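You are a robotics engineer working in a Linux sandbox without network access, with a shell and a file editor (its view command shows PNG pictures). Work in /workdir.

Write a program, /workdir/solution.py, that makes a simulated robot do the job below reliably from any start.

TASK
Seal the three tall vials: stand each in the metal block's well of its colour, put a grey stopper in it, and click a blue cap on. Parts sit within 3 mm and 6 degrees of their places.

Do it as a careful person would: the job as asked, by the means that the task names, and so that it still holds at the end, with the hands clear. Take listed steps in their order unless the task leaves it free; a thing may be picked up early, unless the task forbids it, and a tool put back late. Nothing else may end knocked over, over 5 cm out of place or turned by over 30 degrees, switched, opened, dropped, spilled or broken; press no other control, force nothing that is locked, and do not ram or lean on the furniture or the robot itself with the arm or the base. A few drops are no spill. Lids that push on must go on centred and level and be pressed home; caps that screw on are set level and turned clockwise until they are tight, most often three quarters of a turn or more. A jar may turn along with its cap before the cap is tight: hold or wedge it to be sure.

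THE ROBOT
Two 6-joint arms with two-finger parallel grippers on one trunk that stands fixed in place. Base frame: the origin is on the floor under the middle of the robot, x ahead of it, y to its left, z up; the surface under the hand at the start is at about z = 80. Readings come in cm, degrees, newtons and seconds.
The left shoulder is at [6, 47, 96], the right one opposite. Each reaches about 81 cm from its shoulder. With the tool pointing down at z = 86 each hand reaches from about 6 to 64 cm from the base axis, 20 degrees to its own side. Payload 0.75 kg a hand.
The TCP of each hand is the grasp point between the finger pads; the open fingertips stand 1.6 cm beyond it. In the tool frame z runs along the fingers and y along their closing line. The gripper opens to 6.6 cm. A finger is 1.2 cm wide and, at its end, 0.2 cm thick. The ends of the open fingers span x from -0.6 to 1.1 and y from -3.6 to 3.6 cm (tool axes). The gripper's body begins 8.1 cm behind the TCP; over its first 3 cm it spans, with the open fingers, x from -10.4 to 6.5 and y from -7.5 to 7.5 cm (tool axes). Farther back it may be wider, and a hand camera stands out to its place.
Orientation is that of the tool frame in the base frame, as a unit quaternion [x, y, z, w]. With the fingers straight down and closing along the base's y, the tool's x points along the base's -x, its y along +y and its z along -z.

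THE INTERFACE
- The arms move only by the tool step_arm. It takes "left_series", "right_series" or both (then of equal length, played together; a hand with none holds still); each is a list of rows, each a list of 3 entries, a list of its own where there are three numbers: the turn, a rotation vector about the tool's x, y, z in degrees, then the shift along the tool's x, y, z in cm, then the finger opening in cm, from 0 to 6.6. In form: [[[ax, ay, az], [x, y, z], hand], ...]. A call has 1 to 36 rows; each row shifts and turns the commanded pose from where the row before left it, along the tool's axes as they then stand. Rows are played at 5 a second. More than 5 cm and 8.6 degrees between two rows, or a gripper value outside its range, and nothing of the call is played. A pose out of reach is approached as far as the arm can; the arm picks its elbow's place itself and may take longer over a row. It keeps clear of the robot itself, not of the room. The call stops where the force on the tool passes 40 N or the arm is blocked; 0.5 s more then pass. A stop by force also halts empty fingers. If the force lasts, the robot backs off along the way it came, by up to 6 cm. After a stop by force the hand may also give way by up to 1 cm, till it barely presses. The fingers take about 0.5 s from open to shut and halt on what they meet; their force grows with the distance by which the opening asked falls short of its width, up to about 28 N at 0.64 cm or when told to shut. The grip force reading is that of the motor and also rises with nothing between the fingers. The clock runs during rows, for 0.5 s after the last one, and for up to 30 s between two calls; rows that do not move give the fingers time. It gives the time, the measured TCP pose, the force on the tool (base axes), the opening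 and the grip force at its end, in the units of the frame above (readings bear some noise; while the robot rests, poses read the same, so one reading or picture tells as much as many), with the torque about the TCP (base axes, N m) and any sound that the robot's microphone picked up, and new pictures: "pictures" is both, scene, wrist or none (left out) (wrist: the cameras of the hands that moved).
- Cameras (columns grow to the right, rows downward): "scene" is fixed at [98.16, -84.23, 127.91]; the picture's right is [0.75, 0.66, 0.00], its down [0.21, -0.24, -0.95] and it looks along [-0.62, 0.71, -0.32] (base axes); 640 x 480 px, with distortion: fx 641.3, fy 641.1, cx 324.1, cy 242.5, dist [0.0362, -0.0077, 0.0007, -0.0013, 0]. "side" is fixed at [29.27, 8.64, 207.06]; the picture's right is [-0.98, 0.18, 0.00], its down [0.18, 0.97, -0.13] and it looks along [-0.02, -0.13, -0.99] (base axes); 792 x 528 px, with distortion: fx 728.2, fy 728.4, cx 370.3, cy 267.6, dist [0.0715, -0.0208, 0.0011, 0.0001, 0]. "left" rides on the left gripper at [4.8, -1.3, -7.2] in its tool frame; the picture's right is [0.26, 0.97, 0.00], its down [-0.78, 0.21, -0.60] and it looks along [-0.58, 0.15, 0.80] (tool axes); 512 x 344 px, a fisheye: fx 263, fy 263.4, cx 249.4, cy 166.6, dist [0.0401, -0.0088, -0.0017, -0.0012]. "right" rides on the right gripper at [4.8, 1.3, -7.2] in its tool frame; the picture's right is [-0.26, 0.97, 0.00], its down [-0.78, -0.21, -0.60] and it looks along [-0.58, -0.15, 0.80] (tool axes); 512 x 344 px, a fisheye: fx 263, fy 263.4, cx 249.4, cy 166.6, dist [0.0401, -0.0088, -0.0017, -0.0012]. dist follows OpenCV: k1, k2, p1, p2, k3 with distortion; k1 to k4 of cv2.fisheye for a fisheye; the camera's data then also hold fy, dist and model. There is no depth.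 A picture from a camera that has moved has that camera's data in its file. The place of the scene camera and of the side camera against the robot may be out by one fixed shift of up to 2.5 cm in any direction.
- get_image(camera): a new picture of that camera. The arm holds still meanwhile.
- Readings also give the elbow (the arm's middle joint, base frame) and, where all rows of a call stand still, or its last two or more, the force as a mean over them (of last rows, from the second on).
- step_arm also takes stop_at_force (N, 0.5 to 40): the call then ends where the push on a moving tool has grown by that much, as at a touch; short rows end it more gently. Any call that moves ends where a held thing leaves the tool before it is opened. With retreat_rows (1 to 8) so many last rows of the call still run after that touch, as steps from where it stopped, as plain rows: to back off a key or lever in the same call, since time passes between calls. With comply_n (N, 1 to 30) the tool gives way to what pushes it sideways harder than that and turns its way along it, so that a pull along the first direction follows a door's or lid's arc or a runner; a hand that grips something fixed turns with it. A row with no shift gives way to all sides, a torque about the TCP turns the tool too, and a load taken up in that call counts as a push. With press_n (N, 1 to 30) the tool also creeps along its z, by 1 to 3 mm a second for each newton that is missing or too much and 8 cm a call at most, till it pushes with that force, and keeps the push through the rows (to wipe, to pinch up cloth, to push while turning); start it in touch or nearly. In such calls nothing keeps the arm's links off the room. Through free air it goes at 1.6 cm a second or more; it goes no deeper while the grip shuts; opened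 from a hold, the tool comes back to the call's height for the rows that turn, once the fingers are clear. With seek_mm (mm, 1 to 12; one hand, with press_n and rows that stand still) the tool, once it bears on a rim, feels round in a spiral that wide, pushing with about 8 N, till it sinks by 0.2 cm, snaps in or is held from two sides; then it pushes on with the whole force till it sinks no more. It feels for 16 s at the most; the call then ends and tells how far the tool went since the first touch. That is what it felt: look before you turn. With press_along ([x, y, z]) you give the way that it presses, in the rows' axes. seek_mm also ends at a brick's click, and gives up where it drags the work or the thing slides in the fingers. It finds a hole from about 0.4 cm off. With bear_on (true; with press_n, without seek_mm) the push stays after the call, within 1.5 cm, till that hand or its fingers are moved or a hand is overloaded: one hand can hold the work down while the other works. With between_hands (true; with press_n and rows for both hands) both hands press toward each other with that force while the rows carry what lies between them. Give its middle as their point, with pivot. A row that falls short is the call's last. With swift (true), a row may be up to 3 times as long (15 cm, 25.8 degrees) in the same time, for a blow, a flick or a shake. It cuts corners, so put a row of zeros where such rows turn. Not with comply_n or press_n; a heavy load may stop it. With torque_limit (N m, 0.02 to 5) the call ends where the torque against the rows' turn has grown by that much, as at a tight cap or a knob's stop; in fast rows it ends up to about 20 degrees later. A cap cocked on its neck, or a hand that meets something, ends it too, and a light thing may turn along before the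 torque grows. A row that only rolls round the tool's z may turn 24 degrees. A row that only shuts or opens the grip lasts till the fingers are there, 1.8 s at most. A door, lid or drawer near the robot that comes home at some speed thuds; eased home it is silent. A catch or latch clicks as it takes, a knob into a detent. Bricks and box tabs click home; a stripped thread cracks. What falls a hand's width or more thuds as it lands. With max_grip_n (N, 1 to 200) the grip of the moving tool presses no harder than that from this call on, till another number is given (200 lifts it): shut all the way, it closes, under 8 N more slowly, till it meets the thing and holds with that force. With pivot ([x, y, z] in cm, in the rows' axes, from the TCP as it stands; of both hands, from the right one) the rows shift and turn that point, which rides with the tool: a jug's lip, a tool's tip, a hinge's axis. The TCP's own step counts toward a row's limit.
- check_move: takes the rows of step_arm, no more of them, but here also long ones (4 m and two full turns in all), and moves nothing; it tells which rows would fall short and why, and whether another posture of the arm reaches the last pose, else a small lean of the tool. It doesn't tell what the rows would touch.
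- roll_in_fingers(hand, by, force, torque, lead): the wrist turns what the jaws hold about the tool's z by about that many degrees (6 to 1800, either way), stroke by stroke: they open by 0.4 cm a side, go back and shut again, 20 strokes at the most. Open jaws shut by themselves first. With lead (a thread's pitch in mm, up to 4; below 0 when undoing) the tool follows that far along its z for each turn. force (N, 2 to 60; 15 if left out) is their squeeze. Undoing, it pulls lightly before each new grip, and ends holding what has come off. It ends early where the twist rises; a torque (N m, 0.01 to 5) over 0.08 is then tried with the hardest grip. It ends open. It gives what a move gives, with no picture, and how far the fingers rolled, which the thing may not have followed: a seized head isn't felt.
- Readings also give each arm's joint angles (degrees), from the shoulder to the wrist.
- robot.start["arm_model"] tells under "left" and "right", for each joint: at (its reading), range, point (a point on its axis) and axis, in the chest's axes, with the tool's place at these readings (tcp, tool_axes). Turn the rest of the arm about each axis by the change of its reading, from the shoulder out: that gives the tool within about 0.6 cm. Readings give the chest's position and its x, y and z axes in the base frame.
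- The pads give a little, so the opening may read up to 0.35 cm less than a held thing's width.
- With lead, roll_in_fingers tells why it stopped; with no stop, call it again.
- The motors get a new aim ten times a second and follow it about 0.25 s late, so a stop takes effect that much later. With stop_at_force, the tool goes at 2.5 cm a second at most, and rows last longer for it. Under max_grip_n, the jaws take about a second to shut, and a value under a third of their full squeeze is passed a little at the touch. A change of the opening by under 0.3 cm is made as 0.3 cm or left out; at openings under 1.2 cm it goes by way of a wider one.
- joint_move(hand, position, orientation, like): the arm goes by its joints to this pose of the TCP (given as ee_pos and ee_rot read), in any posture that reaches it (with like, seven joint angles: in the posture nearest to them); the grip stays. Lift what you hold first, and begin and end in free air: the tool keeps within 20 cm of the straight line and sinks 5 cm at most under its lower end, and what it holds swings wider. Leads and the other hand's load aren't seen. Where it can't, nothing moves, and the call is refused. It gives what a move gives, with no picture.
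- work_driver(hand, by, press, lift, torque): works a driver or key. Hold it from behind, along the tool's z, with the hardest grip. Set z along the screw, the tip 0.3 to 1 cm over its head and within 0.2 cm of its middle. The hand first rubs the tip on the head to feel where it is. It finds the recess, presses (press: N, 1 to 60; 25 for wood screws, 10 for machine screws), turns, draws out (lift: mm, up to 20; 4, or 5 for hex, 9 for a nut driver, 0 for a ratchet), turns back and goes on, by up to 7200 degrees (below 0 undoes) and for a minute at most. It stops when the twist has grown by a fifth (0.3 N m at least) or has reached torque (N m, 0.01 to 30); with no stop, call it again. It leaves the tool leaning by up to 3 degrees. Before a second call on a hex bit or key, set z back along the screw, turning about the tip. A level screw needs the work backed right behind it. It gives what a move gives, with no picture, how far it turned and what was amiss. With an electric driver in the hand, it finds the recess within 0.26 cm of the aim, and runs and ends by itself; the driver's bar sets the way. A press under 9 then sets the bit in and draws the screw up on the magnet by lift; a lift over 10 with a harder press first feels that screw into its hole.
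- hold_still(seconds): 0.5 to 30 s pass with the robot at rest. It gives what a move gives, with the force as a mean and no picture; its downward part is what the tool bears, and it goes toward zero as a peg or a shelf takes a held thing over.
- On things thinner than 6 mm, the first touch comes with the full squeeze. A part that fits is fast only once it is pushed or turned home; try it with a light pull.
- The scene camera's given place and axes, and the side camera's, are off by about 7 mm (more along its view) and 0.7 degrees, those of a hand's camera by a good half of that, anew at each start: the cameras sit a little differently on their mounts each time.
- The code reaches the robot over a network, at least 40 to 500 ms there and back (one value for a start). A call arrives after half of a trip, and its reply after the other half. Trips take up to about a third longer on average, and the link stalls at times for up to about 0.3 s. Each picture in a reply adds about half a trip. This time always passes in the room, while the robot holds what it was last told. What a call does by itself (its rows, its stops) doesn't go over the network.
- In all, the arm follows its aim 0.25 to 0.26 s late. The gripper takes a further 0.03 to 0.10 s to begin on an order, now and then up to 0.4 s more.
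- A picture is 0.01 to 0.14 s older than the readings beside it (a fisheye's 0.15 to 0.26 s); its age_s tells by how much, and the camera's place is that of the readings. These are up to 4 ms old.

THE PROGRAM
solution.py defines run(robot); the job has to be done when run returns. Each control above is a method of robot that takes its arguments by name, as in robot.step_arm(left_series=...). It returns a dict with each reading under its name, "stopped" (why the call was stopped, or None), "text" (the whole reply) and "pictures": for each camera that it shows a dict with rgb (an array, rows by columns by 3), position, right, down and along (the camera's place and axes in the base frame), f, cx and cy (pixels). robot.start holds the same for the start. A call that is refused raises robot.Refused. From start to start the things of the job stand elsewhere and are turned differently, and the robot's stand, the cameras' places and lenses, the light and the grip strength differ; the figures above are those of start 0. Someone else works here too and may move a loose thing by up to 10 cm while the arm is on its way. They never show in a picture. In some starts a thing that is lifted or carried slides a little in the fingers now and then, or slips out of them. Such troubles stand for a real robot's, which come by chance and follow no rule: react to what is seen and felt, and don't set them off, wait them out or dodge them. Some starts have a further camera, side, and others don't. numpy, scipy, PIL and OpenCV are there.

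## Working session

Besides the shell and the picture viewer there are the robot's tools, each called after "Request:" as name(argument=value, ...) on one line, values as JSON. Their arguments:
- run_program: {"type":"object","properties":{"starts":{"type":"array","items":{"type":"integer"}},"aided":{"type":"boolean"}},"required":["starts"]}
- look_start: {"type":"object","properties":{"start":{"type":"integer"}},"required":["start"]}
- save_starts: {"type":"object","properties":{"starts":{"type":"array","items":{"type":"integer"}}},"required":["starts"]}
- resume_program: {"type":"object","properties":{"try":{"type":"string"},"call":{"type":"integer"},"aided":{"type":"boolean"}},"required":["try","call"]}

Start 0 reads:
clock: 0.0
left_ee_pos: [34.58, 6.97, 101.61]
left_ee_rot: [0.003, 1.0, 0.01, -0.007]
left_contact_force: [-0.1, -0.4, -0.1]
left_moment: [0.02, -0.03, 0.04]
left_width: 6.6
left_grip_force: 0.1
left_joint angles: [54.5, 29.0, 0.0, 56.7, 0.1, 95.6, 54.1]
left_elbow: [17.51, 30.9, 119.4]
right_ee_pos: [27.88, -21.79, 113.37]
right_ee_rot: [-0.002, 1.0, -0.007, -0.007]
right_contact_force: [-0.5, 0.3, 0.3]
right_moment: [-0.06, -0.02, -0.02]
right_width: 6.6
right_grip_force: 0.0
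right_joint angles: [49.0, -2.5, 0.0, 78.8, 0.1, 104.9, 48.7]
right_elbow: [9.08, -43.5, 126.23]
chest position: [0.0, 0.0, 95.98]
chest axes: [[1.0, 0.0, 0.0], [0.0, 1.0, 0.0], [0.0, 0.0, 1.0]]
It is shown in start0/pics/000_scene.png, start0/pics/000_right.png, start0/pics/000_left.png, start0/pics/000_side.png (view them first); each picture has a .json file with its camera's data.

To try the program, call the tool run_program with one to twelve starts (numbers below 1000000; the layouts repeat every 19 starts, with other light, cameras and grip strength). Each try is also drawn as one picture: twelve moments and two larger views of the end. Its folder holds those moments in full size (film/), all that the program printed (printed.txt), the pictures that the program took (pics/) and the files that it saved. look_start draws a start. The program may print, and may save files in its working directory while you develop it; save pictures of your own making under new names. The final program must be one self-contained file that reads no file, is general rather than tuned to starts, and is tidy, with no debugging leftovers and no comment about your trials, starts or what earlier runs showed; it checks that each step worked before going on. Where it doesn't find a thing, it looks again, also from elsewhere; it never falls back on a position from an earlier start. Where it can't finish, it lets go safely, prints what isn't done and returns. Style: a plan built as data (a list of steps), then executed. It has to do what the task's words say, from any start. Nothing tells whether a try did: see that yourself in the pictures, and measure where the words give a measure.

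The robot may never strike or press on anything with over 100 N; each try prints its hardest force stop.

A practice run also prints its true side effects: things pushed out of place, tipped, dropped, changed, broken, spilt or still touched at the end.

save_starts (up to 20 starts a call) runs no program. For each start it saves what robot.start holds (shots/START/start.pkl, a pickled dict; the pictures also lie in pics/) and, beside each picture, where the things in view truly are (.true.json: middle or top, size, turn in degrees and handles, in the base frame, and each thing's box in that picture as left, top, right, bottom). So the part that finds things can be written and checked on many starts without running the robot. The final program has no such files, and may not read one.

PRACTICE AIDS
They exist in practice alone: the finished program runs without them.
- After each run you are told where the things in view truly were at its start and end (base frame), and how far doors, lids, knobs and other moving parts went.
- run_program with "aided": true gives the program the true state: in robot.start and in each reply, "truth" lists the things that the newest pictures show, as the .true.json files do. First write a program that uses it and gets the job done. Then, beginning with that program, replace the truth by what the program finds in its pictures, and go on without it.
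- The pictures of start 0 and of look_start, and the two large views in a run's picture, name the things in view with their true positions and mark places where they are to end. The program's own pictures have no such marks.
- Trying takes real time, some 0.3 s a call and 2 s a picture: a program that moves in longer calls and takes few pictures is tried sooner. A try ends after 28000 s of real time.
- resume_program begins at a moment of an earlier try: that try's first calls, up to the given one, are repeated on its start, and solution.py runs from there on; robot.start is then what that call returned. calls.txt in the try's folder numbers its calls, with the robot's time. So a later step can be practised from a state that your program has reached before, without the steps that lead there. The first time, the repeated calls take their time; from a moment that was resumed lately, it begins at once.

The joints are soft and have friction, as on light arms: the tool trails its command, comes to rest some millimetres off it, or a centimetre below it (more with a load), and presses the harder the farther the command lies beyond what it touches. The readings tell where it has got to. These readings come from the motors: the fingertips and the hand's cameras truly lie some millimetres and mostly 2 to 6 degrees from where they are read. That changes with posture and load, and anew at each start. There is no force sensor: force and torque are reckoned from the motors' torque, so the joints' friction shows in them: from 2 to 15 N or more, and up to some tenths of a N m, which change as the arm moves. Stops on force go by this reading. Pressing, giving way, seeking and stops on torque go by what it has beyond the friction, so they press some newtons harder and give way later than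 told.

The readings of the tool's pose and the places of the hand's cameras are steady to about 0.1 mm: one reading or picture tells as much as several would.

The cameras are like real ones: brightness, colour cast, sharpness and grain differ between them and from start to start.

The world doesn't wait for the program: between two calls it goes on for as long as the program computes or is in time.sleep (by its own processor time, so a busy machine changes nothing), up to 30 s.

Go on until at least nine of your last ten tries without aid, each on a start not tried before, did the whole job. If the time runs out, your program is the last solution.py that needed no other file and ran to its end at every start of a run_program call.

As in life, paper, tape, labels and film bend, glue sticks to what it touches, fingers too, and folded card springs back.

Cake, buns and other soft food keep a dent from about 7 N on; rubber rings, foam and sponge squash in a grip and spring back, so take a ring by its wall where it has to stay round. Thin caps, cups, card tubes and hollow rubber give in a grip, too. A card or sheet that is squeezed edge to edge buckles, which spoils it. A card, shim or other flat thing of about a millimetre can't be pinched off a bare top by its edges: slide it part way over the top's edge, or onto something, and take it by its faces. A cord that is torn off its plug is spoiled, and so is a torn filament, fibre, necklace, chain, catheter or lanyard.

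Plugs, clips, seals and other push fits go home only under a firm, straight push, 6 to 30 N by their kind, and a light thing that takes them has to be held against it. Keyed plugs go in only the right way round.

```bash
cd /workdir; ls -laR . | head -50; cat start0/pics/*.json; nproc; free -g; python3 -c "import cv2, scipy, numpy; print(cv2.__version__, scipy.__version__, numpy.__version__)"; pip list 2>/dev/null
```

```text
.:
total 16
drwxr-xr-x  4 agent agent 4096 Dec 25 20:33 .
drwxr-xr-x 22 root  root  4096 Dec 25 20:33 ..
drwxr-xr-x  2 agent agent 4096 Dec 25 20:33 pics
drwxr-xr-x  3 agent agent 4096 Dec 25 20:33 start0

./pics:
total 8
drwxr-xr-x 2 agent agent 4096 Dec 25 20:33 .
drwxr-xr-x 4 agent agent 4096 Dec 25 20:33 ..

./start0:
total 12
drwxr-xr-x 3 agent agent 4096 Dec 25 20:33 .
drwxr-xr-x 4 agent agent 4096 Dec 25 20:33 ..
drwxr-xr-x 2 agent agent 4096 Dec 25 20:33 pics

./start0/pics:
total 1516
drwxr-xr-x 2 agent agent   4096 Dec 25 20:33 .
drwxr-xr-x 3 agent agent   4096 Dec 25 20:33 ..
-rw-r--r-- 1 agent agent    273 Jan  1  1970 000_left.json
-rw-r--r-- 1 agent agent 234608 Jan  1  1970 000_left.png
-rw-r--r-- 1 agent agent    275 Jan  1  1970 000_right.json
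-rw-r--r-- 1 agent agent 297562 Jan  1  1970 000_right.png
-rw-r--r-- 1 agent agent    274 Jan  1  1970 000_scene.json
-rw-r--r-- 1 agent agent 375816 Jan  1  1970 000_scene.png
-rw-r--r-- 1 agent agent    272 Jan  1  1970 000_side.json
-rw-r--r-- 1 agent agent 612385 Jan  1  1970 000_side.png
{"position": [29.97, 5.61, 108.87], "right": [-0.2497, 0.9681, 0.0214], "down": [0.7861, 0.1898, 0.5883], "along": [0.5654, 0.1636, -0.8084], "f": 263.0, "cx": 249.4, "cy": 166.6, "fy": 263.4, "dist": [0.0401, -0.0088, -0.0017, -0.0012], "model": "fisheye", "age_s": 0.163}{"position": [23.14, -20.41, 120.6], "right": [0.2531, 0.9673, -0.0183], "down": [0.7856, -0.1945, 0.5875], "along": [0.5647, -0.163, -0.8091], "f": 263.0, "cx": 249.4, "cy": 166.6, "fy": 263.4, "dist": [0.0401, -0.0088, -0.0017, -0.0012], "model": "fisheye", "age_s": 0.173}{"position": [98.16, -84.23, 127.91], "right": [0.754, 0.6568, 0.0], "down": [0.2118, -0.2432, -0.9466], "along": [-0.6217, 0.7138, -0.3225], "f": 641.3, "cx": 324.1, "cy": 242.5, "fy": 641.1, "dist": [0.0362, -0.0077, 0.0007, -0.0013, 0], "model": "radial", "age_s": 0.125}{"position": [29.27, 8.64, 207.06], "right": [-0.9831, 0.1829, 0.0], "down": [0.1813, 0.9744, -0.1332], "along": [-0.0244, -0.131, -0.9911], "f": 728.2, "cx": 370.3, "cy": 267.6, "fy": 728.4, "dist": [0.0715, -0.0208, 0.0011, 0.0001, 0], "model": "radial", "age_s": 0.064}2
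               total        used        free      shared  buff/cache   available
Mem:               3           0           3           0           0           3
Swap:              0           0           0
4.12.0 1.16.1 2.3.5
```

View /workdir/start0/pics/000_scene.png

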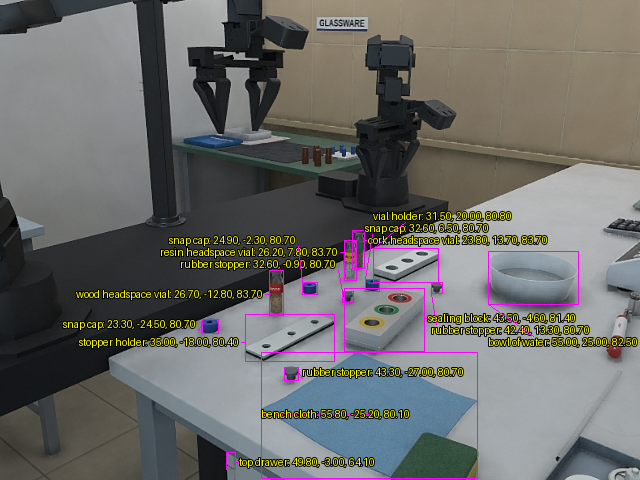

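View /workdir/start0/pics/000_right.png

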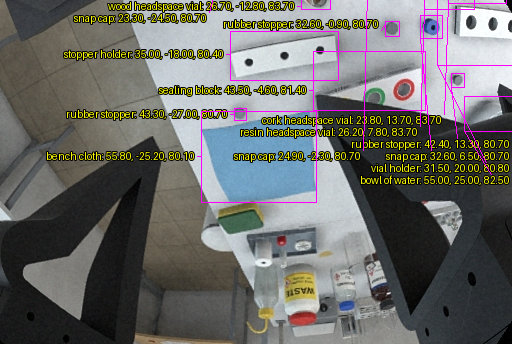

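View /workdir/start0/pics/000_left.png

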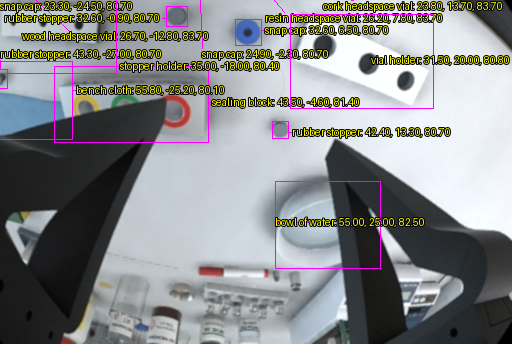

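View /workdir/start0/pics/000_side.png

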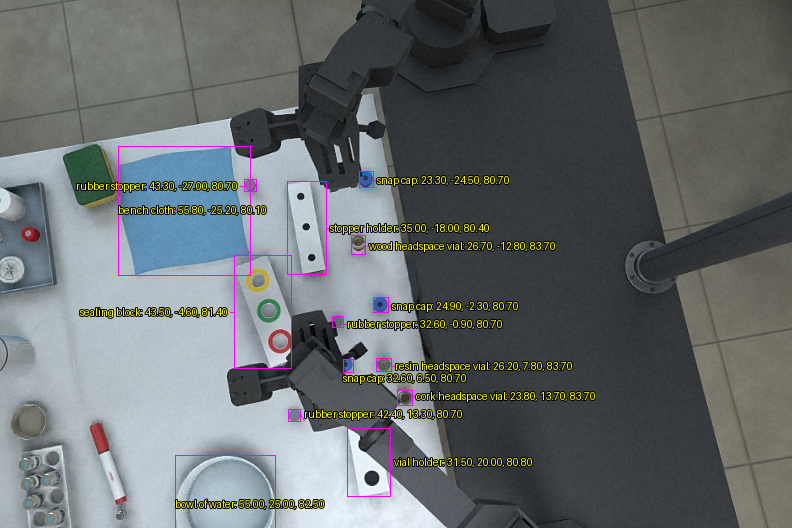

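Request:
save_starts(starts=[0,1,2,3,4,5,6,7,8,9,10,11,12,13,14,15,16,17,18])

```text
shots/0: start.pkl, pics/000_scene.true.json, pics/000_right.true.json, pics/000_left.true.json, pics/000_side.true.json
shots/1: start.pkl, pics/000_scene.true.json, pics/000_right.true.json, pics/000_left.true.json, pics/000_side.true.json
shots/2: start.pkl, pics/000_scene.true.json, pics/000_right.true.json, pics/000_left.true.json, pics/000_side.true.json
shots/3: start.pkl, pics/000_scene.true.json, pics/000_right.true.json, pics/000_left.true.json, pics/000_side.true.json
shots/4: start.pkl, pics/000_scene.true.json, pics/000_right.true.json, pics/000_left.true.json, pics/000_side.true.json
shots/5: start.pkl, pics/000_scene.true.json, pics/000_right.true.json, pics/000_left.true.json, pics/000_side.true.json
shots/6: start.pkl, pics/000_scene.true.json, pics/000_right.true.json, pics/000_left.true.json, pics/000_side.true.json
shots/7: start.pkl, pics/000_scene.true.json, pics/000_right.true.json, pics/000_left.true.json, pics/000_side.true.json
shots/8: start.pkl, pics/000_scene.true.json, pics/000_right.true.json, pics/000_left.true.json, pics/000_side.true.json
shots/9: start.pkl, pics/000_scene.true.json, pics/000_right.true.json, pics/000_left.true.json, pics/000_side.true.json
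shots/10: start.pkl, pics/000_scene.true.json, pics/000_right.true.json, pics/000_left.true.json, pics/000_side.true.json
shots/11: start.pkl, pics/000_scene.true.json, pics/000_right.true.json, pics/000_left.true.json, pics/000_side.true.json
shots/12: start.pkl, pics/000_scene.true.json, pics/000_right.true.json, pics/000_left.true.json, pics/000_side.true.json
shots/13: start.pkl, pics/000_scene.true.json, pics/000_right.true.json, pics/000_left.true.json, pics/000_side.true.json
shots/14: start.pkl, pics/000_scene.true.json, pics/000_right.true.json, pics/000_left.true.json, pics/000_side.true.json
shots/15: start.pkl, pics/000_scene.true.json, pics/000_right.true.json, pics/000_left.true.json, pics/000_side.true.json
shots/16: start.pkl, pics/000_scene.true.json, pics/000_right.true.json, pics/000_left.true.json, pics/000_side.true.json
shots/17: start.pkl, pics/000_scene.true.json, pics/000_right.true.json, pics/000_left.true.json, pics/000_side.true.json
shots/18: start.pkl, pics/000_scene.true.json, pics/000_right.true.json, pics/000_left.true.json, pics/000_side.true.json
```

```bash
cd /workdir; ls shots/*/pics | head -40; cat shots/0/pics/000_scene.true.json; echo; python3 -c "
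import pickle
s=pickle.load(open('shots/0/start.pkl','rb'))
for k,v in s.items():
    if k=='pictures':
        for c,p in v.items():
            print(c,{a:(b if a!='rgb' else b.shape) for a,b in p.items()})
    else: print(k,':',v)
"
```

```text
shots/0/pics:
000_left.json
000_left.png
000_left.true.json
000_right.json
000_right.png
000_right.true.json
000_scene.json
000_scene.png
000_scene.true.json
000_side.json
000_side.png
000_side.true.json

shots/1/pics:
000_left.json
000_left.png
000_left.true.json
000_right.json
000_right.png
000_right.true.json
000_scene.json
000_scene.png
000_scene.true.json
000_side.json
000_side.png
000_side.true.json

shots/10/pics:
000_left.json
000_left.png
000_left.true.json
000_right.json
000_right.png
000_right.true.json
000_scene.json
000_scene.png
000_scene.true.json
000_side.json
000_side.png
{"time_s": 0.0, "things": [{"name": "sealing block", "centre": [43.5, -4.6, 81.4], "size": [18.0, 6.0, 2.8], "yaw": -79.0, "tilt": 0, "foot_top_z": [80.0, 82.8], "box": [344, 288, 424, 351]}, {"name": "wood headspace vial", "centre": [26.7, -12.8, 83.7], "size": [2.3, 2.3, 7.5], "yaw": 30.0, "tilt": 0, "foot_top_z": [80.0, 87.5], "box": [269, 270, 283, 315]}, {"name": "rubber stopper", "centre": [43.3, -27.0, 80.7], "size": [1.9, 1.9, 1.4], "yaw": 95.0, "tilt": 0, "foot_top_z": [80.0, 81.4], "box": [284, 367, 298, 380]}, {"name": "cork headspace vial", "centre": [23.8, 13.7, 83.7], "size": [2.3, 2.3, 7.5], "yaw": 160.0, "tilt": 0, "foot_top_z": [80.0, 87.5], "box": [352, 230, 364, 268]}, {"name": "rubber stopper", "centre": [32.6, -0.9, 80.7], "size": [1.9, 1.9, 1.4], "yaw": 77.0, "tilt": 0, "foot_top_z": [80.0, 81.4], "box": [342, 291, 353, 302]}, {"name": "resin headspace vial", "centre": [26.2, 7.8, 83.7], "size": [2.3, 2.3, 7.5], "yaw": 40.0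, "tilt": 0, "foot_top_z": [80.0, 87.5], "box": [344, 240, 356, 280]}, {"name": "rubber stopper", "centre": [42.4, 13.3, 80.7], "size": [1.9, 1.9, 1.4], "yaw": 31.0, "tilt": 0, "foot_top_z": [80.0, 81.4], "box": [431, 282, 442, 293]}, {"name": "snap cap", "centre": [32.6, 6.5, 80.7], "size": [2.6, 2.6, 1.4], "yaw": 54.0, "tilt": 0, "foot_top_z": [80.0, 81.4], "box": [365, 279, 379, 291]}, {"name": "snap cap", "centre": [23.3, -24.5, 80.7], "size": [2.6, 2.6, 1.4], "yaw": -64.0, "tilt": 0, "foot_top_z": [80.0, 81.4], "box": [202, 319, 218, 333]}, {"name": "snap cap", "centre": [24.9, -2.3, 80.7], "size": [2.6, 2.6, 1.4], "yaw": 113.0, "tilt": 0, "foot_top_z": [80.0, 81.4], "box": [302, 282, 317, 294]}, {"name": "vial holder", "centre": [31.5, 20.0, 80.8], "size": [16.0, 5.0, 1.6], "yaw": -90.0, "tilt": 0, "foot_top_z": [80.0, 81.6], "box": [373, 248, 438, 282]}, {"name": "stopper holder", "centre": [35.0, -18.0, 80.4], "size": [16.0, 4.0, 0.8], "yaw": -90.0, "tilt": 0, "foot_top_z": [80.0, 80.8], "box": [245, 314, 334, 361]}, {"name": "bowl of water", "centre": [55.0, 25.0, 82.5], "size": [15.6, 15.2, 5.1], "yaw": -90.0, "tilt": 0, "foot_top_z": [80.0, 85.1], "box": [488, 251, 578, 304]}, {"name": "top drawer", "centre": [49.8, -3.0, 64.1], "handles": [[26.2, -3.0, 65.3]], "moves": "slides", "axis": [-1.0, 0.0, 0.0], "now": 0.0, "shut_open": [0.0, 44.5], "box": [226, 452, 235, 469]}, {"name": "bench cloth", "centre": [55.8, -25.2, 80.1], "corners": [[65.4, -34.9, 80.1], [65.3, -15.1, 80.1], [45.5, -15.2, 80.1], [45.6, -34.9, 80.1]], "top_z": 80.2, "own_corners": [[45.5, -15.2, 80.1], [45.6, -34.9, 80.1], [65.4, -34.9, 80.1], [65.3, -15.1, 80.1]], "lies_open": 1.0, "box": [261, 352, 477, 478]}]}
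stopped : None
text : clock: 0.0
left_ee_pos: [34.58, 6.97, 101.61]
left_ee_rot: [0.003, 1.0, 0.01, -0.007]
left_contact_force: [-0.1, -0.4, -0.1]
left_moment: [0.02, -0.03, 0.04]
left_width: 6.6
left_grip_force: 0.1
left_joint angles: [54.5, 29.0, 0.0, 56.7, 0.1, 95.6, 54.1]
left_elbow: [17.51, 30.9, 119.4]
right_ee_pos: [27.88, -21.79, 113.37]
right_ee_rot: [-0.002, 1.0, -0.007, -0.007]
right_contact_force: [-0.5, 0.3, 0.3]
right_moment: [-0.06, -0.02, -0.02]
right_width: 6.6
right_grip_force: 0.0
right_joint angles: [49.0, -2.5, 0.0, 78.8, 0.1, 104.9, 48.7]
right_elbow: [9.08, -43.5, 126.23]
chest position: [0.0, 0.0, 95.98]
chest axes: [[1.0, 0.0, 0.0], [0.0, 1.0, 0.0], [0.0, 0.0, 1.0]]
clock : 0.0
left_ee_pos : [34.58, 6.97, 101.61]
left_ee_rot : [0.003, 1.0, 0.01, -0.007]
left_contact_force : [-0.1, -0.4, -0.1]
left_moment : [0.02, -0.03, 0.04]
left_width : 6.6
left_grip_force : 0.1
left_joint angles : [54.5, 29.0, 0.0, 56.7, 0.1, 95.6, 54.1]
left_elbow : [17.51, 30.9, 119.4]
right_ee_pos : [27.88, -21.79, 113.37]
right_ee_rot : [-0.002, 1.0, -0.007, -0.007]
right_contact_force : [-0.5, 0.3, 0.3]
right_moment : [-0.06, -0.02, -0.02]
right_width : 6.6
right_grip_force : 0.0
right_joint angles : [49.0, -2.5, 0.0, 78.8, 0.1, 104.9, 48.7]
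right_elbow : [9.08, -43.5, 126.23]
chest position : [0.0, 0.0, 95.98]
chest axes : [[1.0, 0.0, 0.0], [0.0, 1.0, 0.0], [0.0, 0.0, 1.0]]
scene {'position': array([ 98.16, -84.23, 127.91]), 'right': array([0.754 , 0.6568, 0.    ]), 'down': array([ 0.2118, -0.2432, -0.9466]), 'along': array([-0.6217,  0.7138, -0.3225]), 'f': 641.3, 'cx': 324.1, 'cy': 242.5, 'fy': 641.1, 'dist': array([ 0.0362, -0.0077,  0.0007, -0.0013,  0.    ]), 'model': 'radial', 'age_s': 0.125, 'rgb': (480, 640, 3)}
right {'position': array([ 23.14, -20.41, 120.6 ]), 'right': array([ 0.2531,  0.9673, -0.0183]), 'down': array([ 0.7856, -0.1945,  0.5875]), 'along': array([ 0.5647, -0.163 , -0.8091]), 'f': 263.0, 'cx': 249.4, 'cy': 166.6, 'fy': 263.4, 'dist': array([ 0.0401, -0.0088, -0.0017, -0.0012]), 'model': 'fisheye', 'age_s': 0.173, 'rgb': (344, 512, 3)}
left {'position': array([ 29.97,   5.61, 108.87]), 'right': array([-0.2497,  0.9681,  0.0214]), 'down': array([0.7861, 0.1898, 0.5883]), 'along': array([ 0.5654,  0.1636, -0.8084]), 'f': 263.0, 'cx': 249.4, 'cy': 166.6, 'fy': 263.4, 'dist': array([ 0.0401, -0.0088, -0.0017, -0.0012]), 'model': 'fisheye', 'age_s': 0.163, 'rgb': (344, 512, 3)}
side {'position': array([ 29.27,   8.64, 207.06]), 'right': array([-0.9831,  0.1829,  0.    ]), 'down': array([ 0.1813,  0.9744, -0.1332]), 'along': array([-0.0244, -0.131 , -0.9911]), 'f': 728.2, 'cx': 370.3, 'cy': 267.6, 'fy': 728.4, 'dist': array([ 0.0715, -0.0208,  0.0011,  0.0001,  0.    ]), 'model': 'radial', 'age_s': 0.064, 'rgb': (528, 792, 3)}
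arm_model : {'left': {'at': [54.45, 28.99, 0.0, 56.75, 0.09, 95.65, 54.1], 'range': [[-175.0, 175.0], [-104.0, 70.0], [0.0, 0.0], [2.0, 178.0], [-175.0, 175.0], [-105.0, 126.0], [-175.0, 175.0]], 'point': [[6.0, 47.0, -4.8], [6.0, 47.0, 0.0], [6.0, 47.0, 0.0], [17.48, 30.93, 23.35], [29.08, 14.7, 24.84], [34.88, 6.59, 25.58], [34.72, 6.79, 15.11]], 'axis': [[0.0, 0.0, -1.0], [0.8136, 0.5814, 0.0], [0.0, 0.0, 0.0], [0.8136, 0.5814, 0.0], [-0.5798, 0.8114, -0.0743], [0.8137, 0.5813, -0.0015], [0.0153, -0.0188, 0.9997]], 'slides': [False, False, False, False, False, False, False], 'tcp': [34.58, 6.97, 5.61], 'tool_axes': [[-0.9999, 0.0054, 0.0146], [0.0057, 0.9998, 0.0188], [-0.0145, 0.0188, -0.9997]]}, 'right': {'at': [48.95, -2.47, 0.0, 78.75, 0.12, 104.91, 48.72], 'range': [[-175.0, 175.0], [-104.0, 70.0], [0.0, 0.0], [2.0, 178.0], [-175.0, 175.0], [-105.0, 126.0], [-175.0, 175.0]], 'point': [[6.0, -47.0, -4.81], [6.0, -47.0, 0.0], [6.0, -47.0, 0.0], [9.06, -43.49, 30.23], [21.82, -28.83, 34.97], [28.2, -21.51, 37.34], [28.04, -21.66, 26.87]], 'axis': [[0.0, 0.0, 1.0], [-0.7542, 0.6567, 0.0], [0.0, 0.0, 0.0], [-0.7542, 0.6567, 0.0], [0.6379, 0.7327, 0.2371], [-0.7545, 0.6563, 0.0021], [-0.0152, -0.0144, -0.9998]], 'slides': [False, False, False, False, False, False, False], 'tcp': [27.9, -21.79, 17.37], 'tool_axes': [[-0.9999, -0.0037, 0.0145], [-0.0039, 0.9999, -0.0143], [-0.0145, -0.0144, -0.9998]]}}
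```

```bash
cd /workdir; python3 -c "
import pickle,json,glob
for i in range(19):
    s=pickle.load(open(f'shots/{i}/start.pkl','rb'))
    print('=====',i, s['left_ee_pos'],s['right_ee_pos'],s['chest position'], {c:(p['rgb'].shape[:2], p['position'].tolist(), p['f']) for c,p in s['pictures'].items() if c in('scene','side')})
    print(s['arm_model']['left']['point'][1], s['arm_model']['right']['point'][1],s['pictures']['left']['rgb'].shape,s['pictures']['left']['f'],s['pictures']['left']['model'])
    th={}
    for f in glob.glob(f'shots/{i}/pics/*.true.json'):
        for t in json.load(open(f))['things']:
            th[(t['name'],tuple(t['centre']))]=t
    print('; '.join(f\"{k[0]} {k[1]} {t.get('yaw')} {t.get('tilt') or ''}\" for k,t in sorted(th.items())))
"
```

```text
===== 0 [34.58, 6.97, 101.61] [27.88, -21.79, 113.37] [0.0, 0.0, 95.98] {'scene': ((480, 640), [98.16, -84.23, 127.91], 641.3), 'side': ((528, 792), [29.27, 8.64, 207.06], 728.2)}
[6.0, 47.0, 0.0] [6.0, -47.0, 0.0] (344, 512, 3) 263.0 fisheye
bench cloth (55.8, -25.2, 80.1) None ; bowl of water (55.0, 25.0, 82.5) -90.0 ; cork headspace vial (23.8, 13.7, 83.7) 160.0 ; resin headspace vial (26.2, 7.8, 83.7) 40.0 ; rubber stopper (32.6, -0.9, 80.7) 77.0 ; rubber stopper (42.4, 13.3, 80.7) 31.0 ; rubber stopper (43.3, -27.0, 80.7) 95.0 ; sealing block (43.5, -4.6, 81.4) -79.0 ; snap cap (23.3, -24.5, 80.7) -64.0 ; snap cap (24.9, -2.3, 80.7) 113.0 ; snap cap (32.6, 6.5, 80.7) 54.0 ; stopper holder (35.0, -18.0, 80.4) -90.0 ; top drawer (49.8, -3.0, 64.1) None ; vial holder (31.5, 20.0, 80.8) -90.0 ; wood headspace vial (26.7, -12.8, 83.7) 30.0 
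===== 1 [26.82, 11.01, 107.38] [31.91, -15.08, 101.78] [-0.0, 0.01, 96.0] {'scene': ((480, 640), [127.06, -48.19, 140.38], 641.3), 'side': ((528, 792), [57.81, -18.76, 170.26], 632.4)}
[6.0, 47.0, 0.0] [6.0, -47.0, 0.0] (344, 512, 3) 263.0 fisheye
bench cloth (65.8, -25.2, 80.1) None ; cork headspace vial (53.5, 17.5, 83.7) -123.0 ; resin headspace vial (32.0, 9.4, 83.7) -149.0 ; rubber stopper (35.8, -20.9, 80.7) -72.0 ; rubber stopper (44.4, 6.3, 80.7) 99.0 ; rubber stopper (52.1, 11.9, 80.7) -36.0 ; sealing block (38.8, -2.2, 81.4) 16.0 ; snap cap (51.7, -7.8, 80.7) 180.0 ; snap cap (51.8, -15.6, 80.7) -145.0 ; snap cap (52.3, -25.2, 80.7) -91.0 ; stopper holder (45.0, -18.0, 80.4) -90.0 ; vial holder (41.5, 20.0, 80.8) -90.0 ; wood headspace vial (34.5, 19.0, 83.7) -135.0 
===== 2 [30.2, 18.52, 113.04] [34.53, -6.7, 101.52] [-0.01, 0.01, 96.0] {'scene': ((480, 640), [4.08, 92.13, 114.07], 641.3), 'side': ((528, 792), [50.89, 21.74, 174.89], 621.6)}
[6.0, 47.0, 0.0] [6.0, -47.0, 0.0] (344, 512, 3) 263.0 fisheye
bench cloth (60.8, -10.2, 80.1) None ; cork headspace vial (37.5, 18.4, 83.7) -61.0 ; resin headspace vial (43.9, 46.2, 83.7) -18.0 ; rubber stopper (29.2, -5.5, 80.7) 99.0 ; rubber stopper (33.4, -5.3, 80.7) 4.0 ; rubber stopper (47.1, -3.6, 80.7) 128.0 ; sealing block (46.0, 19.2, 81.4) -97.0 ; snap cap (27.6, 23.1, 80.7) 23.0 ; snap cap (29.3, 3.4, 80.7) -32.0 ; snap cap (36.7, 10.6, 80.7) 13.0 ; stopper holder (40.0, -3.0, 80.4) -90.0 ; vial holder (36.5, 35.0, 80.8) -90.0 ; wood headspace vial (30.2, 45.0, 83.7) 65.0 
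===== 3 [28.95, -0.16, 104.87] [34.23, -32.26, 111.22] [-0.0, 0.0, 95.99] {'scene': ((480, 640), [99.02, -43.52, 114.05], 589.8), 'side': ((528, 792), [56.57, -8.44, 171.01], 622.2)}
[6.0, 47.0, 0.0] [6.0, -47.0, 0.0] (344, 512, 3) 263.0 fisheye
bench cloth (65.8, -30.2, 80.1) None ; cork headspace vial (34.5, -2.7, 83.7) 127.0 ; resin headspace vial (51.5, 14.1, 83.7) 149.0 ; rubber stopper (32.3, -30.9, 80.7) 86.0 ; rubber stopper (50.2, -31.0, 80.7) -92.0 ; rubber stopper (51.8, -26.5, 80.7) -29.0 ; sealing block (54.0, -8.3, 81.4) -102.0 ; snap cap (37.7, -17.0, 80.7) -132.0 ; snap cap (42.9, -8.2, 80.7) 102.0 ; snap cap (43.1, -1.0, 80.7) -1.0 ; stopper holder (45.0, -23.0, 80.4) -90.0 ; vial holder (41.5, 15.0, 80.8) -90.0 ; wood headspace vial (32.3, -9.9, 83.7) 107.0 
===== 4 [34.48, 7.63, 101.65] [33.9, -24.57, 110.29] [-0.01, 0.01, 95.99] {'scene': ((480, 640), [87.82, -89.93, 134.73], 641.3), 'side': ((528, 792), [50.05, -6.1, 170.84], 676.6)}
[6.0, 47.0, 0.0] [6.0, -47.0, 0.0] (344, 512, 3) 263.0 fisheye
bench cloth (65.8, -30.2, 80.1) None ; bowl of water (65.0, 20.0, 82.5) -90.0 ; cork headspace vial (49.5, 21.3, 83.7) 131.0 ; resin headspace vial (50.8, 8.0, 83.7) -157.0 ; rubber stopper (36.4, -24.4, 80.7) 165.0 ; rubber stopper (38.3, -12.1, 80.7) -17.0 ; rubber stopper (38.6, -16.2, 80.7) 137.0 ; sealing block (51.7, -8.8, 81.4) 4.0 ; snap cap (33.1, -1.7, 80.7) 70.0 ; snap cap (38.4, -2.0, 80.7) -48.0 ; snap cap (46.6, 0.2, 80.7) -169.0 ; stopper holder (45.0, -23.0, 80.4) -90.0 ; vial holder (41.5, 15.0, 80.8) -90.0 ; wood headspace vial (39.0, 3.5, 83.7) -18.0 
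===== 5 [28.16, 6.63, 104.4] [38.54, -29.51, 106.82] [-0.01, 0.01, 96.0] {'scene': ((480, 640), [95.18, -25.0, 127.53], 630.6), 'side': ((528, 792), [47.32, -9.98, 172.3], 701.8)}
[6.0, 47.0, 0.0] [6.0, -47.0, 0.0] (344, 512, 3) 263.0 fisheye
bench cloth (60.8, -30.2, 80.1) None ; bowl of water (60.0, 20.0, 82.5) -90.0 ; cork headspace vial (31.9, 2.4, 83.7) 21.0 ; resin headspace vial (38.0, 28.1, 83.7) -125.0 ; rubber stopper (30.7, -11.5, 80.7) 146.0 ; rubber stopper (33.4, -2.5, 80.7) -87.0 ; rubber stopper (43.8, -22.3, 80.7) -10.0 ; sealing block (45.8, -3.2, 81.4) -105.0 ; snap cap (29.5, -29.2, 80.7) -37.0 ; snap cap (36.9, 2.5, 80.7) -109.0 ; snap cap (48.7, -17.9, 80.7) 167.0 ; sponge (74.8, -38.3, 81.6) None ; stopper holder (40.0, -23.0, 80.4) -90.0 ; vial holder (36.5, 15.0, 80.8) -90.0 ; wood headspace vial (44.4, 10.6, 83.7) 10.0 
===== 6 [33.99, 24.41, 110.47] [34.94, -4.04, 101.45] [-0.01, 0.02, 96.02] {'scene': ((480, 640), [96.72, 20.2, 120.24], 641.3), 'side': ((528, 792), [2.11, 8.79, 170.61], 728.2)}
[6.0, 47.0, 0.0] [6.0, -47.0, 0.0] (344, 512, 3) 263.0 fisheye
bench cloth (55.8, -10.2, 80.1) None ; bowl of water (55.0, 40.0, 82.5) -90.0 ; cork headspace vial (38.6, 39.3, 83.7) 7.0 ; resin headspace vial (38.3, 31.5, 83.7) -31.0 ; rubber stopper (28.2, 21.2, 80.7) -170.0 ; rubber stopper (28.5, 4.1, 80.7) 105.0 ; rubber stopper (28.6, -5.0, 80.7) 132.0 ; sealing block (40.5, 18.3, 81.4) -84.0 ; snap cap (25.0, 8.8, 80.7) 70.0 ; snap cap (41.5, 5.6, 80.7) -40.0 ; snap cap (42.5, -6.5, 80.7) 5.0 ; sponge (69.8, -18.3, 81.6) None ; stopper holder (35.0, -3.0, 80.4) -90.0 ; vial holder (31.5, 35.0, 80.8) -90.0 ; wood headspace vial (22.4, 27.7, 83.7) -64.0 
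===== 7 [26.06, 12.74, 109.25] [32.64, -13.51, 101.65] [-0.0, 0.0, 96.0] {'scene': ((480, 640), [78.99, 40.32, 126.97], 641.3), 'side': ((528, 792), [26.23, -22.6, 171.97], 703.4)}
[6.0, 47.0, 0.0] [6.0, -47.0, 0.0] (344, 512, 3) 263.0 fisheye
bench cloth (55.8, -20.2, 80.1) None ; bowl of water (55.0, 30.0, 82.5) -90.0 ; cork headspace vial (34.8, 9.9, 83.7) 107.0 ; resin headspace vial (40.5, 18.4, 83.7) 35.0 ; rubber stopper (23.6, -3.8, 80.7) -10.0 ; rubber stopper (26.2, 17.3, 80.7) 169.0 ; rubber stopper (35.9, 4.3, 80.7) -13.0 ; sealing block (42.6, 5.1, 81.4) -93.0 ; snap cap (29.8, 2.0, 80.7) 43.0 ; snap cap (40.8, -22.6, 80.7) -128.0 ; snap cap (43.1, -13.7, 80.7) 18.0 ; stopper holder (35.0, -13.0, 80.4) -90.0 ; vial holder (31.5, 25.0, 80.8) -90.0 ; wood headspace vial (29.8, 9.4, 83.7) -26.0 
===== 8 [40.19, 33.84, 109.38] [34.98, -3.55, 101.54] [-0.0, 0.01, 95.99] {'scene': ((480, 640), [-12.21, -52.7, 121.4], 641.3), 'side': ((528, 792), [15.05, 22.02, 174.6], 728.2)}
[6.0, 47.0, 0.0] [6.0, -47.0, 0.0] (344, 512, 3) 263.0 fisheye
balance power key (69.2, 48.2, 86.8) None ; bench cloth (55.8, -15.2, 80.1) None ; bowl of water (55.0, 35.0, 82.5) -90.0 ; cork headspace vial (25.5, 19.0, 83.7) 159.0 ; resin headspace vial (39.2, 35.6, 83.7) 51.0 ; rubber stopper (24.0, -6.9, 80.7) 83.0 ; rubber stopper (40.8, -1.0, 80.7) 161.0 ; rubber stopper (41.8, 26.1, 80.7) 62.0 ; sealing block (42.3, 11.4, 81.4) 105.0 ; snap cap (25.3, 14.0, 80.7) 150.0 ; snap cap (27.1, -2.5, 80.7) -161.0 ; snap cap (34.2, 8.5, 80.7) -92.0 ; stopper holder (35.0, -8.0, 80.4) -90.0 ; tare key (69.2, 51.0, 86.8) None ; vial holder (31.5, 30.0, 80.8) -90.0 ; wood headspace vial (29.6, 7.6, 83.7) -14.0 
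===== 9 [28.78, 2.74, 105.01] [34.89, -23.03, 108.59] [0.01, 0.01, 96.0] {'scene': ((480, 640), [84.16, 53.61, 122.32], 604.9), 'side': ((528, 792), [65.4, 21.06, 205.46], 728.2)}
[6.0, 47.0, 0.0] [6.0, -47.0, 0.0] (344, 512, 3) 263.0 fisheye
bench cloth (60.8, -20.2, 80.1) None ; cork headspace vial (48.0, 19.2, 83.7) -121.0 ; resin headspace vial (48.4, 27.8, 83.7) 32.0 ; rubber stopper (28.8, -8.3, 80.7) -144.0 ; rubber stopper (47.3, -22.0, 80.7) -34.0 ; rubber stopper (48.5, -16.8, 80.7) -161.0 ; sealing block (37.0, 5.9, 81.4) -91.0 ; snap cap (29.7, 1.1, 80.7) 12.0 ; snap cap (29.9, -16.2, 80.7) -142.0 ; snap cap (44.6, 0.7, 80.7) -77.0 ; stopper holder (40.0, -13.0, 80.4) -90.0 ; vial holder (35.3, 25.0, 80.8) -102.0 ; wood headspace vial (39.2, 24.3, 83.7) 44.0 
===== 10 [34.9, 22.95, 105.53] [34.87, -4.42, 101.61] [0.02, 0.0, 95.99] {'scene': ((480, 640), [103.86, -10.11, 117.37], 599.8), 'side': ((528, 792), [50.06, 25.31, 172.25], 545.3)}
[6.0, 47.0, 0.0] [6.0, -47.0, 0.0] (344, 512, 3) 263.0 fisheye
bench cloth (65.8, -15.2, 80.1) None ; bowl of water (65.0, 35.0, 82.5) -90.0 ; cork headspace vial (48.7, 33.3, 83.7) -98.0 ; resin headspace vial (48.0, 40.2, 83.7) 99.0 ; rubber stopper (37.7, -1.6, 80.7) -89.0 ; rubber stopper (52.9, -6.2, 80.7) 132.0 ; rubber stopper (53.0, 20.6, 80.7) -98.0 ; sealing block (40.7, 12.9, 81.4) -15.0 ; snap cap (35.8, -7.0, 80.7) 127.0 ; snap cap (50.7, 3.3, 80.7) 110.0 ; snap cap (53.7, 13.0, 80.7) -76.0 ; stopper holder (45.0, -8.0, 80.4) -90.0 ; vial holder (41.5, 30.0, 80.8) -90.0 ; wood headspace vial (35.2, 31.0, 83.7) 11.0 
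===== 11 [34.5, 23.71, 106.75] [34.25, -8.05, 101.68] [0.01, 0.01, 96.0] {'scene': ((480, 640), [67.84, -94.69, 118.09], 641.3), 'side': ((528, 792), [27.06, 20.21, 174.57], 620.0)}
[6.0, 47.0, 0.0] [6.0, -47.0, 0.0] (344, 512, 3) 263.0 fisheye
bench cloth (60.8, -15.2, 80.1) None ; bowl of water (60.0, 35.0, 82.5) -90.0 ; cork headspace vial (33.7, -3.6, 83.7) -168.0 ; resin headspace vial (43.7, 35.3, 83.7) 175.0 ; rubber stopper (33.4, 8.2, 80.7) -93.0 ; rubber stopper (33.7, -14.4, 80.7) 55.0 ; rubber stopper (34.3, 15.5, 80.7) -8.0 ; sealing block (46.2, 16.4, 81.4) 99.0 ; snap cap (28.2, -4.0, 80.7) -39.0 ; snap cap (41.4, 3.6, 80.7) 121.0 ; snap cap (46.4, -7.2, 80.7) -154.0 ; stopper holder (40.0, -8.0, 80.4) -90.0 ; vial holder (36.5, 30.0, 80.8) -90.0 ; wood headspace vial (26.0, 28.5, 83.7) -86.0 
===== 12 [32.91, 12.99, 101.75] [26.14, -12.39, 109.1] [-0.01, 0.01, 96.02] {'scene': ((480, 640), [78.26, -62.62, 109.59], 579.7), 'side': ((528, 792), [46.34, -1.64, 173.31], 680.6)}
[6.0, 47.0, 0.0] [6.0, -47.0, 0.0] (344, 512, 3) 263.0 fisheye
bowl of water (60.0, 25.0, 82.5) -90.0 ; cork headspace vial (33.1, -0.2, 83.7) -167.0 ; resin headspace vial (42.9, 15.4, 83.7) 115.0 ; rubber stopper (27.3, -4.4, 80.7) -171.0 ; rubber stopper (28.1, -12.5, 80.7) -3.0 ; rubber stopper (33.5, -20.9, 80.7) 112.0 ; sealing block (48.6, 1.7, 81.4) 76.0 ; snap cap (35.7, 6.7, 80.7) 158.0 ; snap cap (38.6, 1.6, 80.7) 51.0 ; snap cap (47.6, -25.6, 80.7) 135.0 ; stopper holder (40.0, -18.0, 80.4) -90.0 ; vial holder (36.5, 20.0, 80.8) -90.0 ; wood headspace vial (32.9, -6.2, 83.7) 55.0 
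===== 13 [34.89, 5.16, 101.47] [30.33, -18.33, 112.43] [-0.0, -0.01, 95.98] {'scene': ((480, 640), [78.63, -51.75, 111.26], 571.6), 'side': ((528, 792), [8.78, -9.66, 172.05], 680.9)}
[6.0, 47.0, 0.0] [6.0, -47.0, 0.0] (344, 512, 3) 263.0 fisheye
bench cloth (55.8, -25.2, 80.1) None ; bowl of water (55.0, 25.0, 82.5) -90.0 ; cork headspace vial (24.6, 19.9, 83.7) -120.0 ; marker pen (73.5, 15.0, 80.9) -78.0 ; resin headspace vial (27.7, 6.4, 83.7) 119.0 ; rubber stopper (25.1, 0.1, 80.7) 112.0 ; rubber stopper (31.2, -19.8, 80.7) -115.0 ; rubber stopper (35.3, -1.4, 80.7) -122.0 ; sealing block (42.7, -1.3, 81.4) -86.0 ; snap cap (25.5, -24.3, 80.7) 129.0 ; snap cap (40.7, 15.2, 80.7) -69.0 ; snap cap (41.6, -21.3, 80.7) -56.0 ; stopper holder (35.0, -18.0, 80.4) -90.0 ; vial holder (31.5, 20.0, 80.8) -90.0 ; wood headspace vial (29.4, -1.0, 83.7) 57.0 
===== 14 [33.31, 11.82, 101.71] [38.58, -22.36, 101.77] [0.0, -0.01, 95.99] {'scene': ((480, 640), [102.77, 1.24, 129.0], 641.0), 'side': ((528, 792), [17.69, 21.61, 177.37], 728.2)}
[6.0, 47.0, 0.0] [6.0, -47.0, 0.0] (344, 512, 3) 263.0 fisheye
bench cloth (60.8, -25.2, 80.1) None ; bowl of water (60.0, 25.0, 82.5) -90.0 ; cork headspace vial (34.1, 4.3, 83.7) 124.0 ; resin headspace vial (47.6, 29.8, 83.7) -133.0 ; rubber stopper (25.6, -16.4, 80.7) -50.0 ; rubber stopper (29.5, 1.9, 80.7) -127.0 ; rubber stopper (30.8, -11.0, 80.7) 43.0 ; sealing block (48.9, -0.9, 81.4) -102.0 ; snap cap (26.8, 8.0, 80.7) -102.0 ; snap cap (36.3, -5.4, 80.7) 175.0 ; snap cap (47.5, -23.9, 80.7) -15.0 ; sponge (74.7, -33.3, 81.6) None ; stopper holder (40.0, -18.0, 80.4) -90.0 ; vial holder (36.5, 20.0, 80.8) -90.0 ; wood headspace vial (48.1, 19.1, 83.7) -32.0 
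===== 15 [32.56, 13.87, 106.0] [27.58, -8.54, 107.65] [0.0, 0.0, 95.97] {'scene': ((480, 640), [110.32, -67.99, 123.97], 641.3), 'side': ((528, 792), [56.04, 7.74, 211.45], 728.2)}
[6.0, 47.0, 0.0] [6.0, -47.0, 0.0] (344, 512, 3) 263.0 fisheye
cork headspace vial (34.1, 35.9, 83.7) 112.0 ; resin headspace vial (35.4, 14.3, 83.7) 41.0 ; rubber stopper (32.8, -8.6, 80.7) -166.0 ; rubber stopper (33.7, -2.8, 80.7) 42.0 ; rubber stopper (44.7, 3.7, 80.7) 135.0 ; sealing block (51.9, 10.9, 81.4) -97.0 ; snap cap (38.3, 7.2, 80.7) -47.0 ; snap cap (42.7, 18.5, 80.7) 101.0 ; snap cap (53.6, -11.1, 80.7) -30.0 ; stopper holder (45.0, -8.0, 80.4) -90.0 ; vial holder (41.5, 30.0, 80.8) -90.0 ; wood headspace vial (51.9, 38.1, 83.7) -104.0 
===== 16 [31.76, 15.62, 101.69] [32.16, -14.69, 101.68] [0.0, -0.01, 96.0] {'scene': ((480, 640), [90.92, 62.79, 116.8], 641.3), 'side': ((528, 792), [52.92, 22.58, 174.05], 686.7)}
[6.0, 47.0, 0.0] [6.0, -47.0, 0.0] (344, 512, 3) 263.0 fisheye
cork headspace vial (39.0, 32.0, 83.7) -93.0 ; resin headspace vial (41.4, -1.5, 83.7) 173.0 ; rubber stopper (43.3, 10.7, 80.7) -15.0 ; rubber stopper (43.7, -9.9, 80.7) 109.0 ; rubber stopper (57.3, -10.8, 80.7) 131.0 ; sealing block (58.1, 4.8, 81.4) -92.0 ; snap cap (38.7, -12.7, 80.7) 119.0 ; snap cap (38.8, 7.0, 80.7) -11.0 ; snap cap (56.0, -18.8, 80.7) -146.0 ; stopper holder (50.0, -13.0, 80.4) -90.0 ; vial holder (46.5, 25.0, 80.8) -90.0 ; wood headspace vial (40.5, 18.4, 83.7) -178.0 
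===== 17 [34.44, 7.6, 101.59] [40.1, -33.32, 108.83] [0.0, 0.02, 96.01] {'scene': ((480, 640), [88.71, -41.83, 120.32], 640.4), 'side': ((528, 792), [22.06, -13.97, 173.09], 728.2)}
[6.0, 47.0, 0.0] [6.0, -47.0, 0.0] (344, 512, 3) 263.0 fisheye
bench cloth (55.8, -20.2, 80.1) None ; bowl of water (55.0, 30.0, 82.5) -90.0 ; cork headspace vial (23.5, 23.4, 83.7) 54.0 ; resin headspace vial (26.3, 11.3, 83.7) 142.0 ; rubber stopper (26.6, -7.0, 80.7) -75.0 ; rubber stopper (39.9, -22.6, 80.7) 59.0 ; rubber stopper (41.4, -17.5, 80.7) -8.0 ; sealing block (43.3, 3.2, 81.4) 177.0 ; snap cap (26.2, -20.6, 80.7) -67.0 ; snap cap (29.0, -11.8, 80.7) -106.0 ; snap cap (36.6, 9.8, 80.7) 108.0 ; sponge (69.8, -28.3, 81.6) None ; stopper holder (35.0, -13.0, 80.4) -90.0 ; vial holder (31.5, 25.0, 80.8) -90.0 ; wood headspace vial (26.7, -0.8, 83.7) 40.0 
===== 18 [33.75, 10.43, 104.42] [28.57, -21.03, 111.29] [0.01, 0.02, 96.0] {'scene': ((480, 640), [93.86, -22.92, 122.57], 641.3), 'side': ((528, 792), [1.66, -3.93, 171.96], 638.6)}
[6.0, 47.0, 0.0] [6.0, -47.0, 0.0] (344, 512, 3) 263.0 fisheye
bench cloth (55.8, -20.2, 80.1) None ; bowl of water (55.0, 30.0, 82.5) -90.0 ; cork headspace vial (24.2, 11.3, 83.7) -35.0 ; resin headspace vial (25.9, 24.2, 83.7) 173.0 ; rubber stopper (25.5, -7.8, 80.7) 114.0 ; rubber stopper (28.4, 6.1, 80.7) -140.0 ; rubber stopper (28.8, -22.8, 80.7) -49.0 ; sealing block (41.1, 1.5, 81.4) 167.0 ; snap cap (27.5, -14.8, 80.7) 100.0 ; snap cap (42.4, 16.8, 80.7) -14.0 ; snap cap (42.9, -11.2, 80.7) -103.0 ; stopper holder (35.0, -13.0, 80.4) -90.0 ; vial holder (31.5, 25.0, 80.8) -90.0 ; wood headspace vial (24.7, 33.1, 83.7) 105.0 
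```

```bash
cd /workdir; mkdir -p tmp; python3 -c "
import pickle,cv2,numpy as np
ims=[]
for i in range(19):
    s=pickle.load(open(f'shots/{i}/start.pkl','rb'))
    im=cv2.resize(s['pictures']['scene']['rgb'][:,:,::-1],(640,480))
    cv2.putText(im,str(i),(10,30),0,1,(0,255,255),2)
    ims.append(im)
ims.append(ims[0]*0)
for k in range(4):
    a=(ims[k*6:k*6+6]+[ims[-1]]*6)[:6]
    cv2.imwrite(f'tmp/scenes{k}.png',np.vstack([np.hstack(a[:3]),np.hstack(a[3:])]))
"
```

```text
(no output)
```

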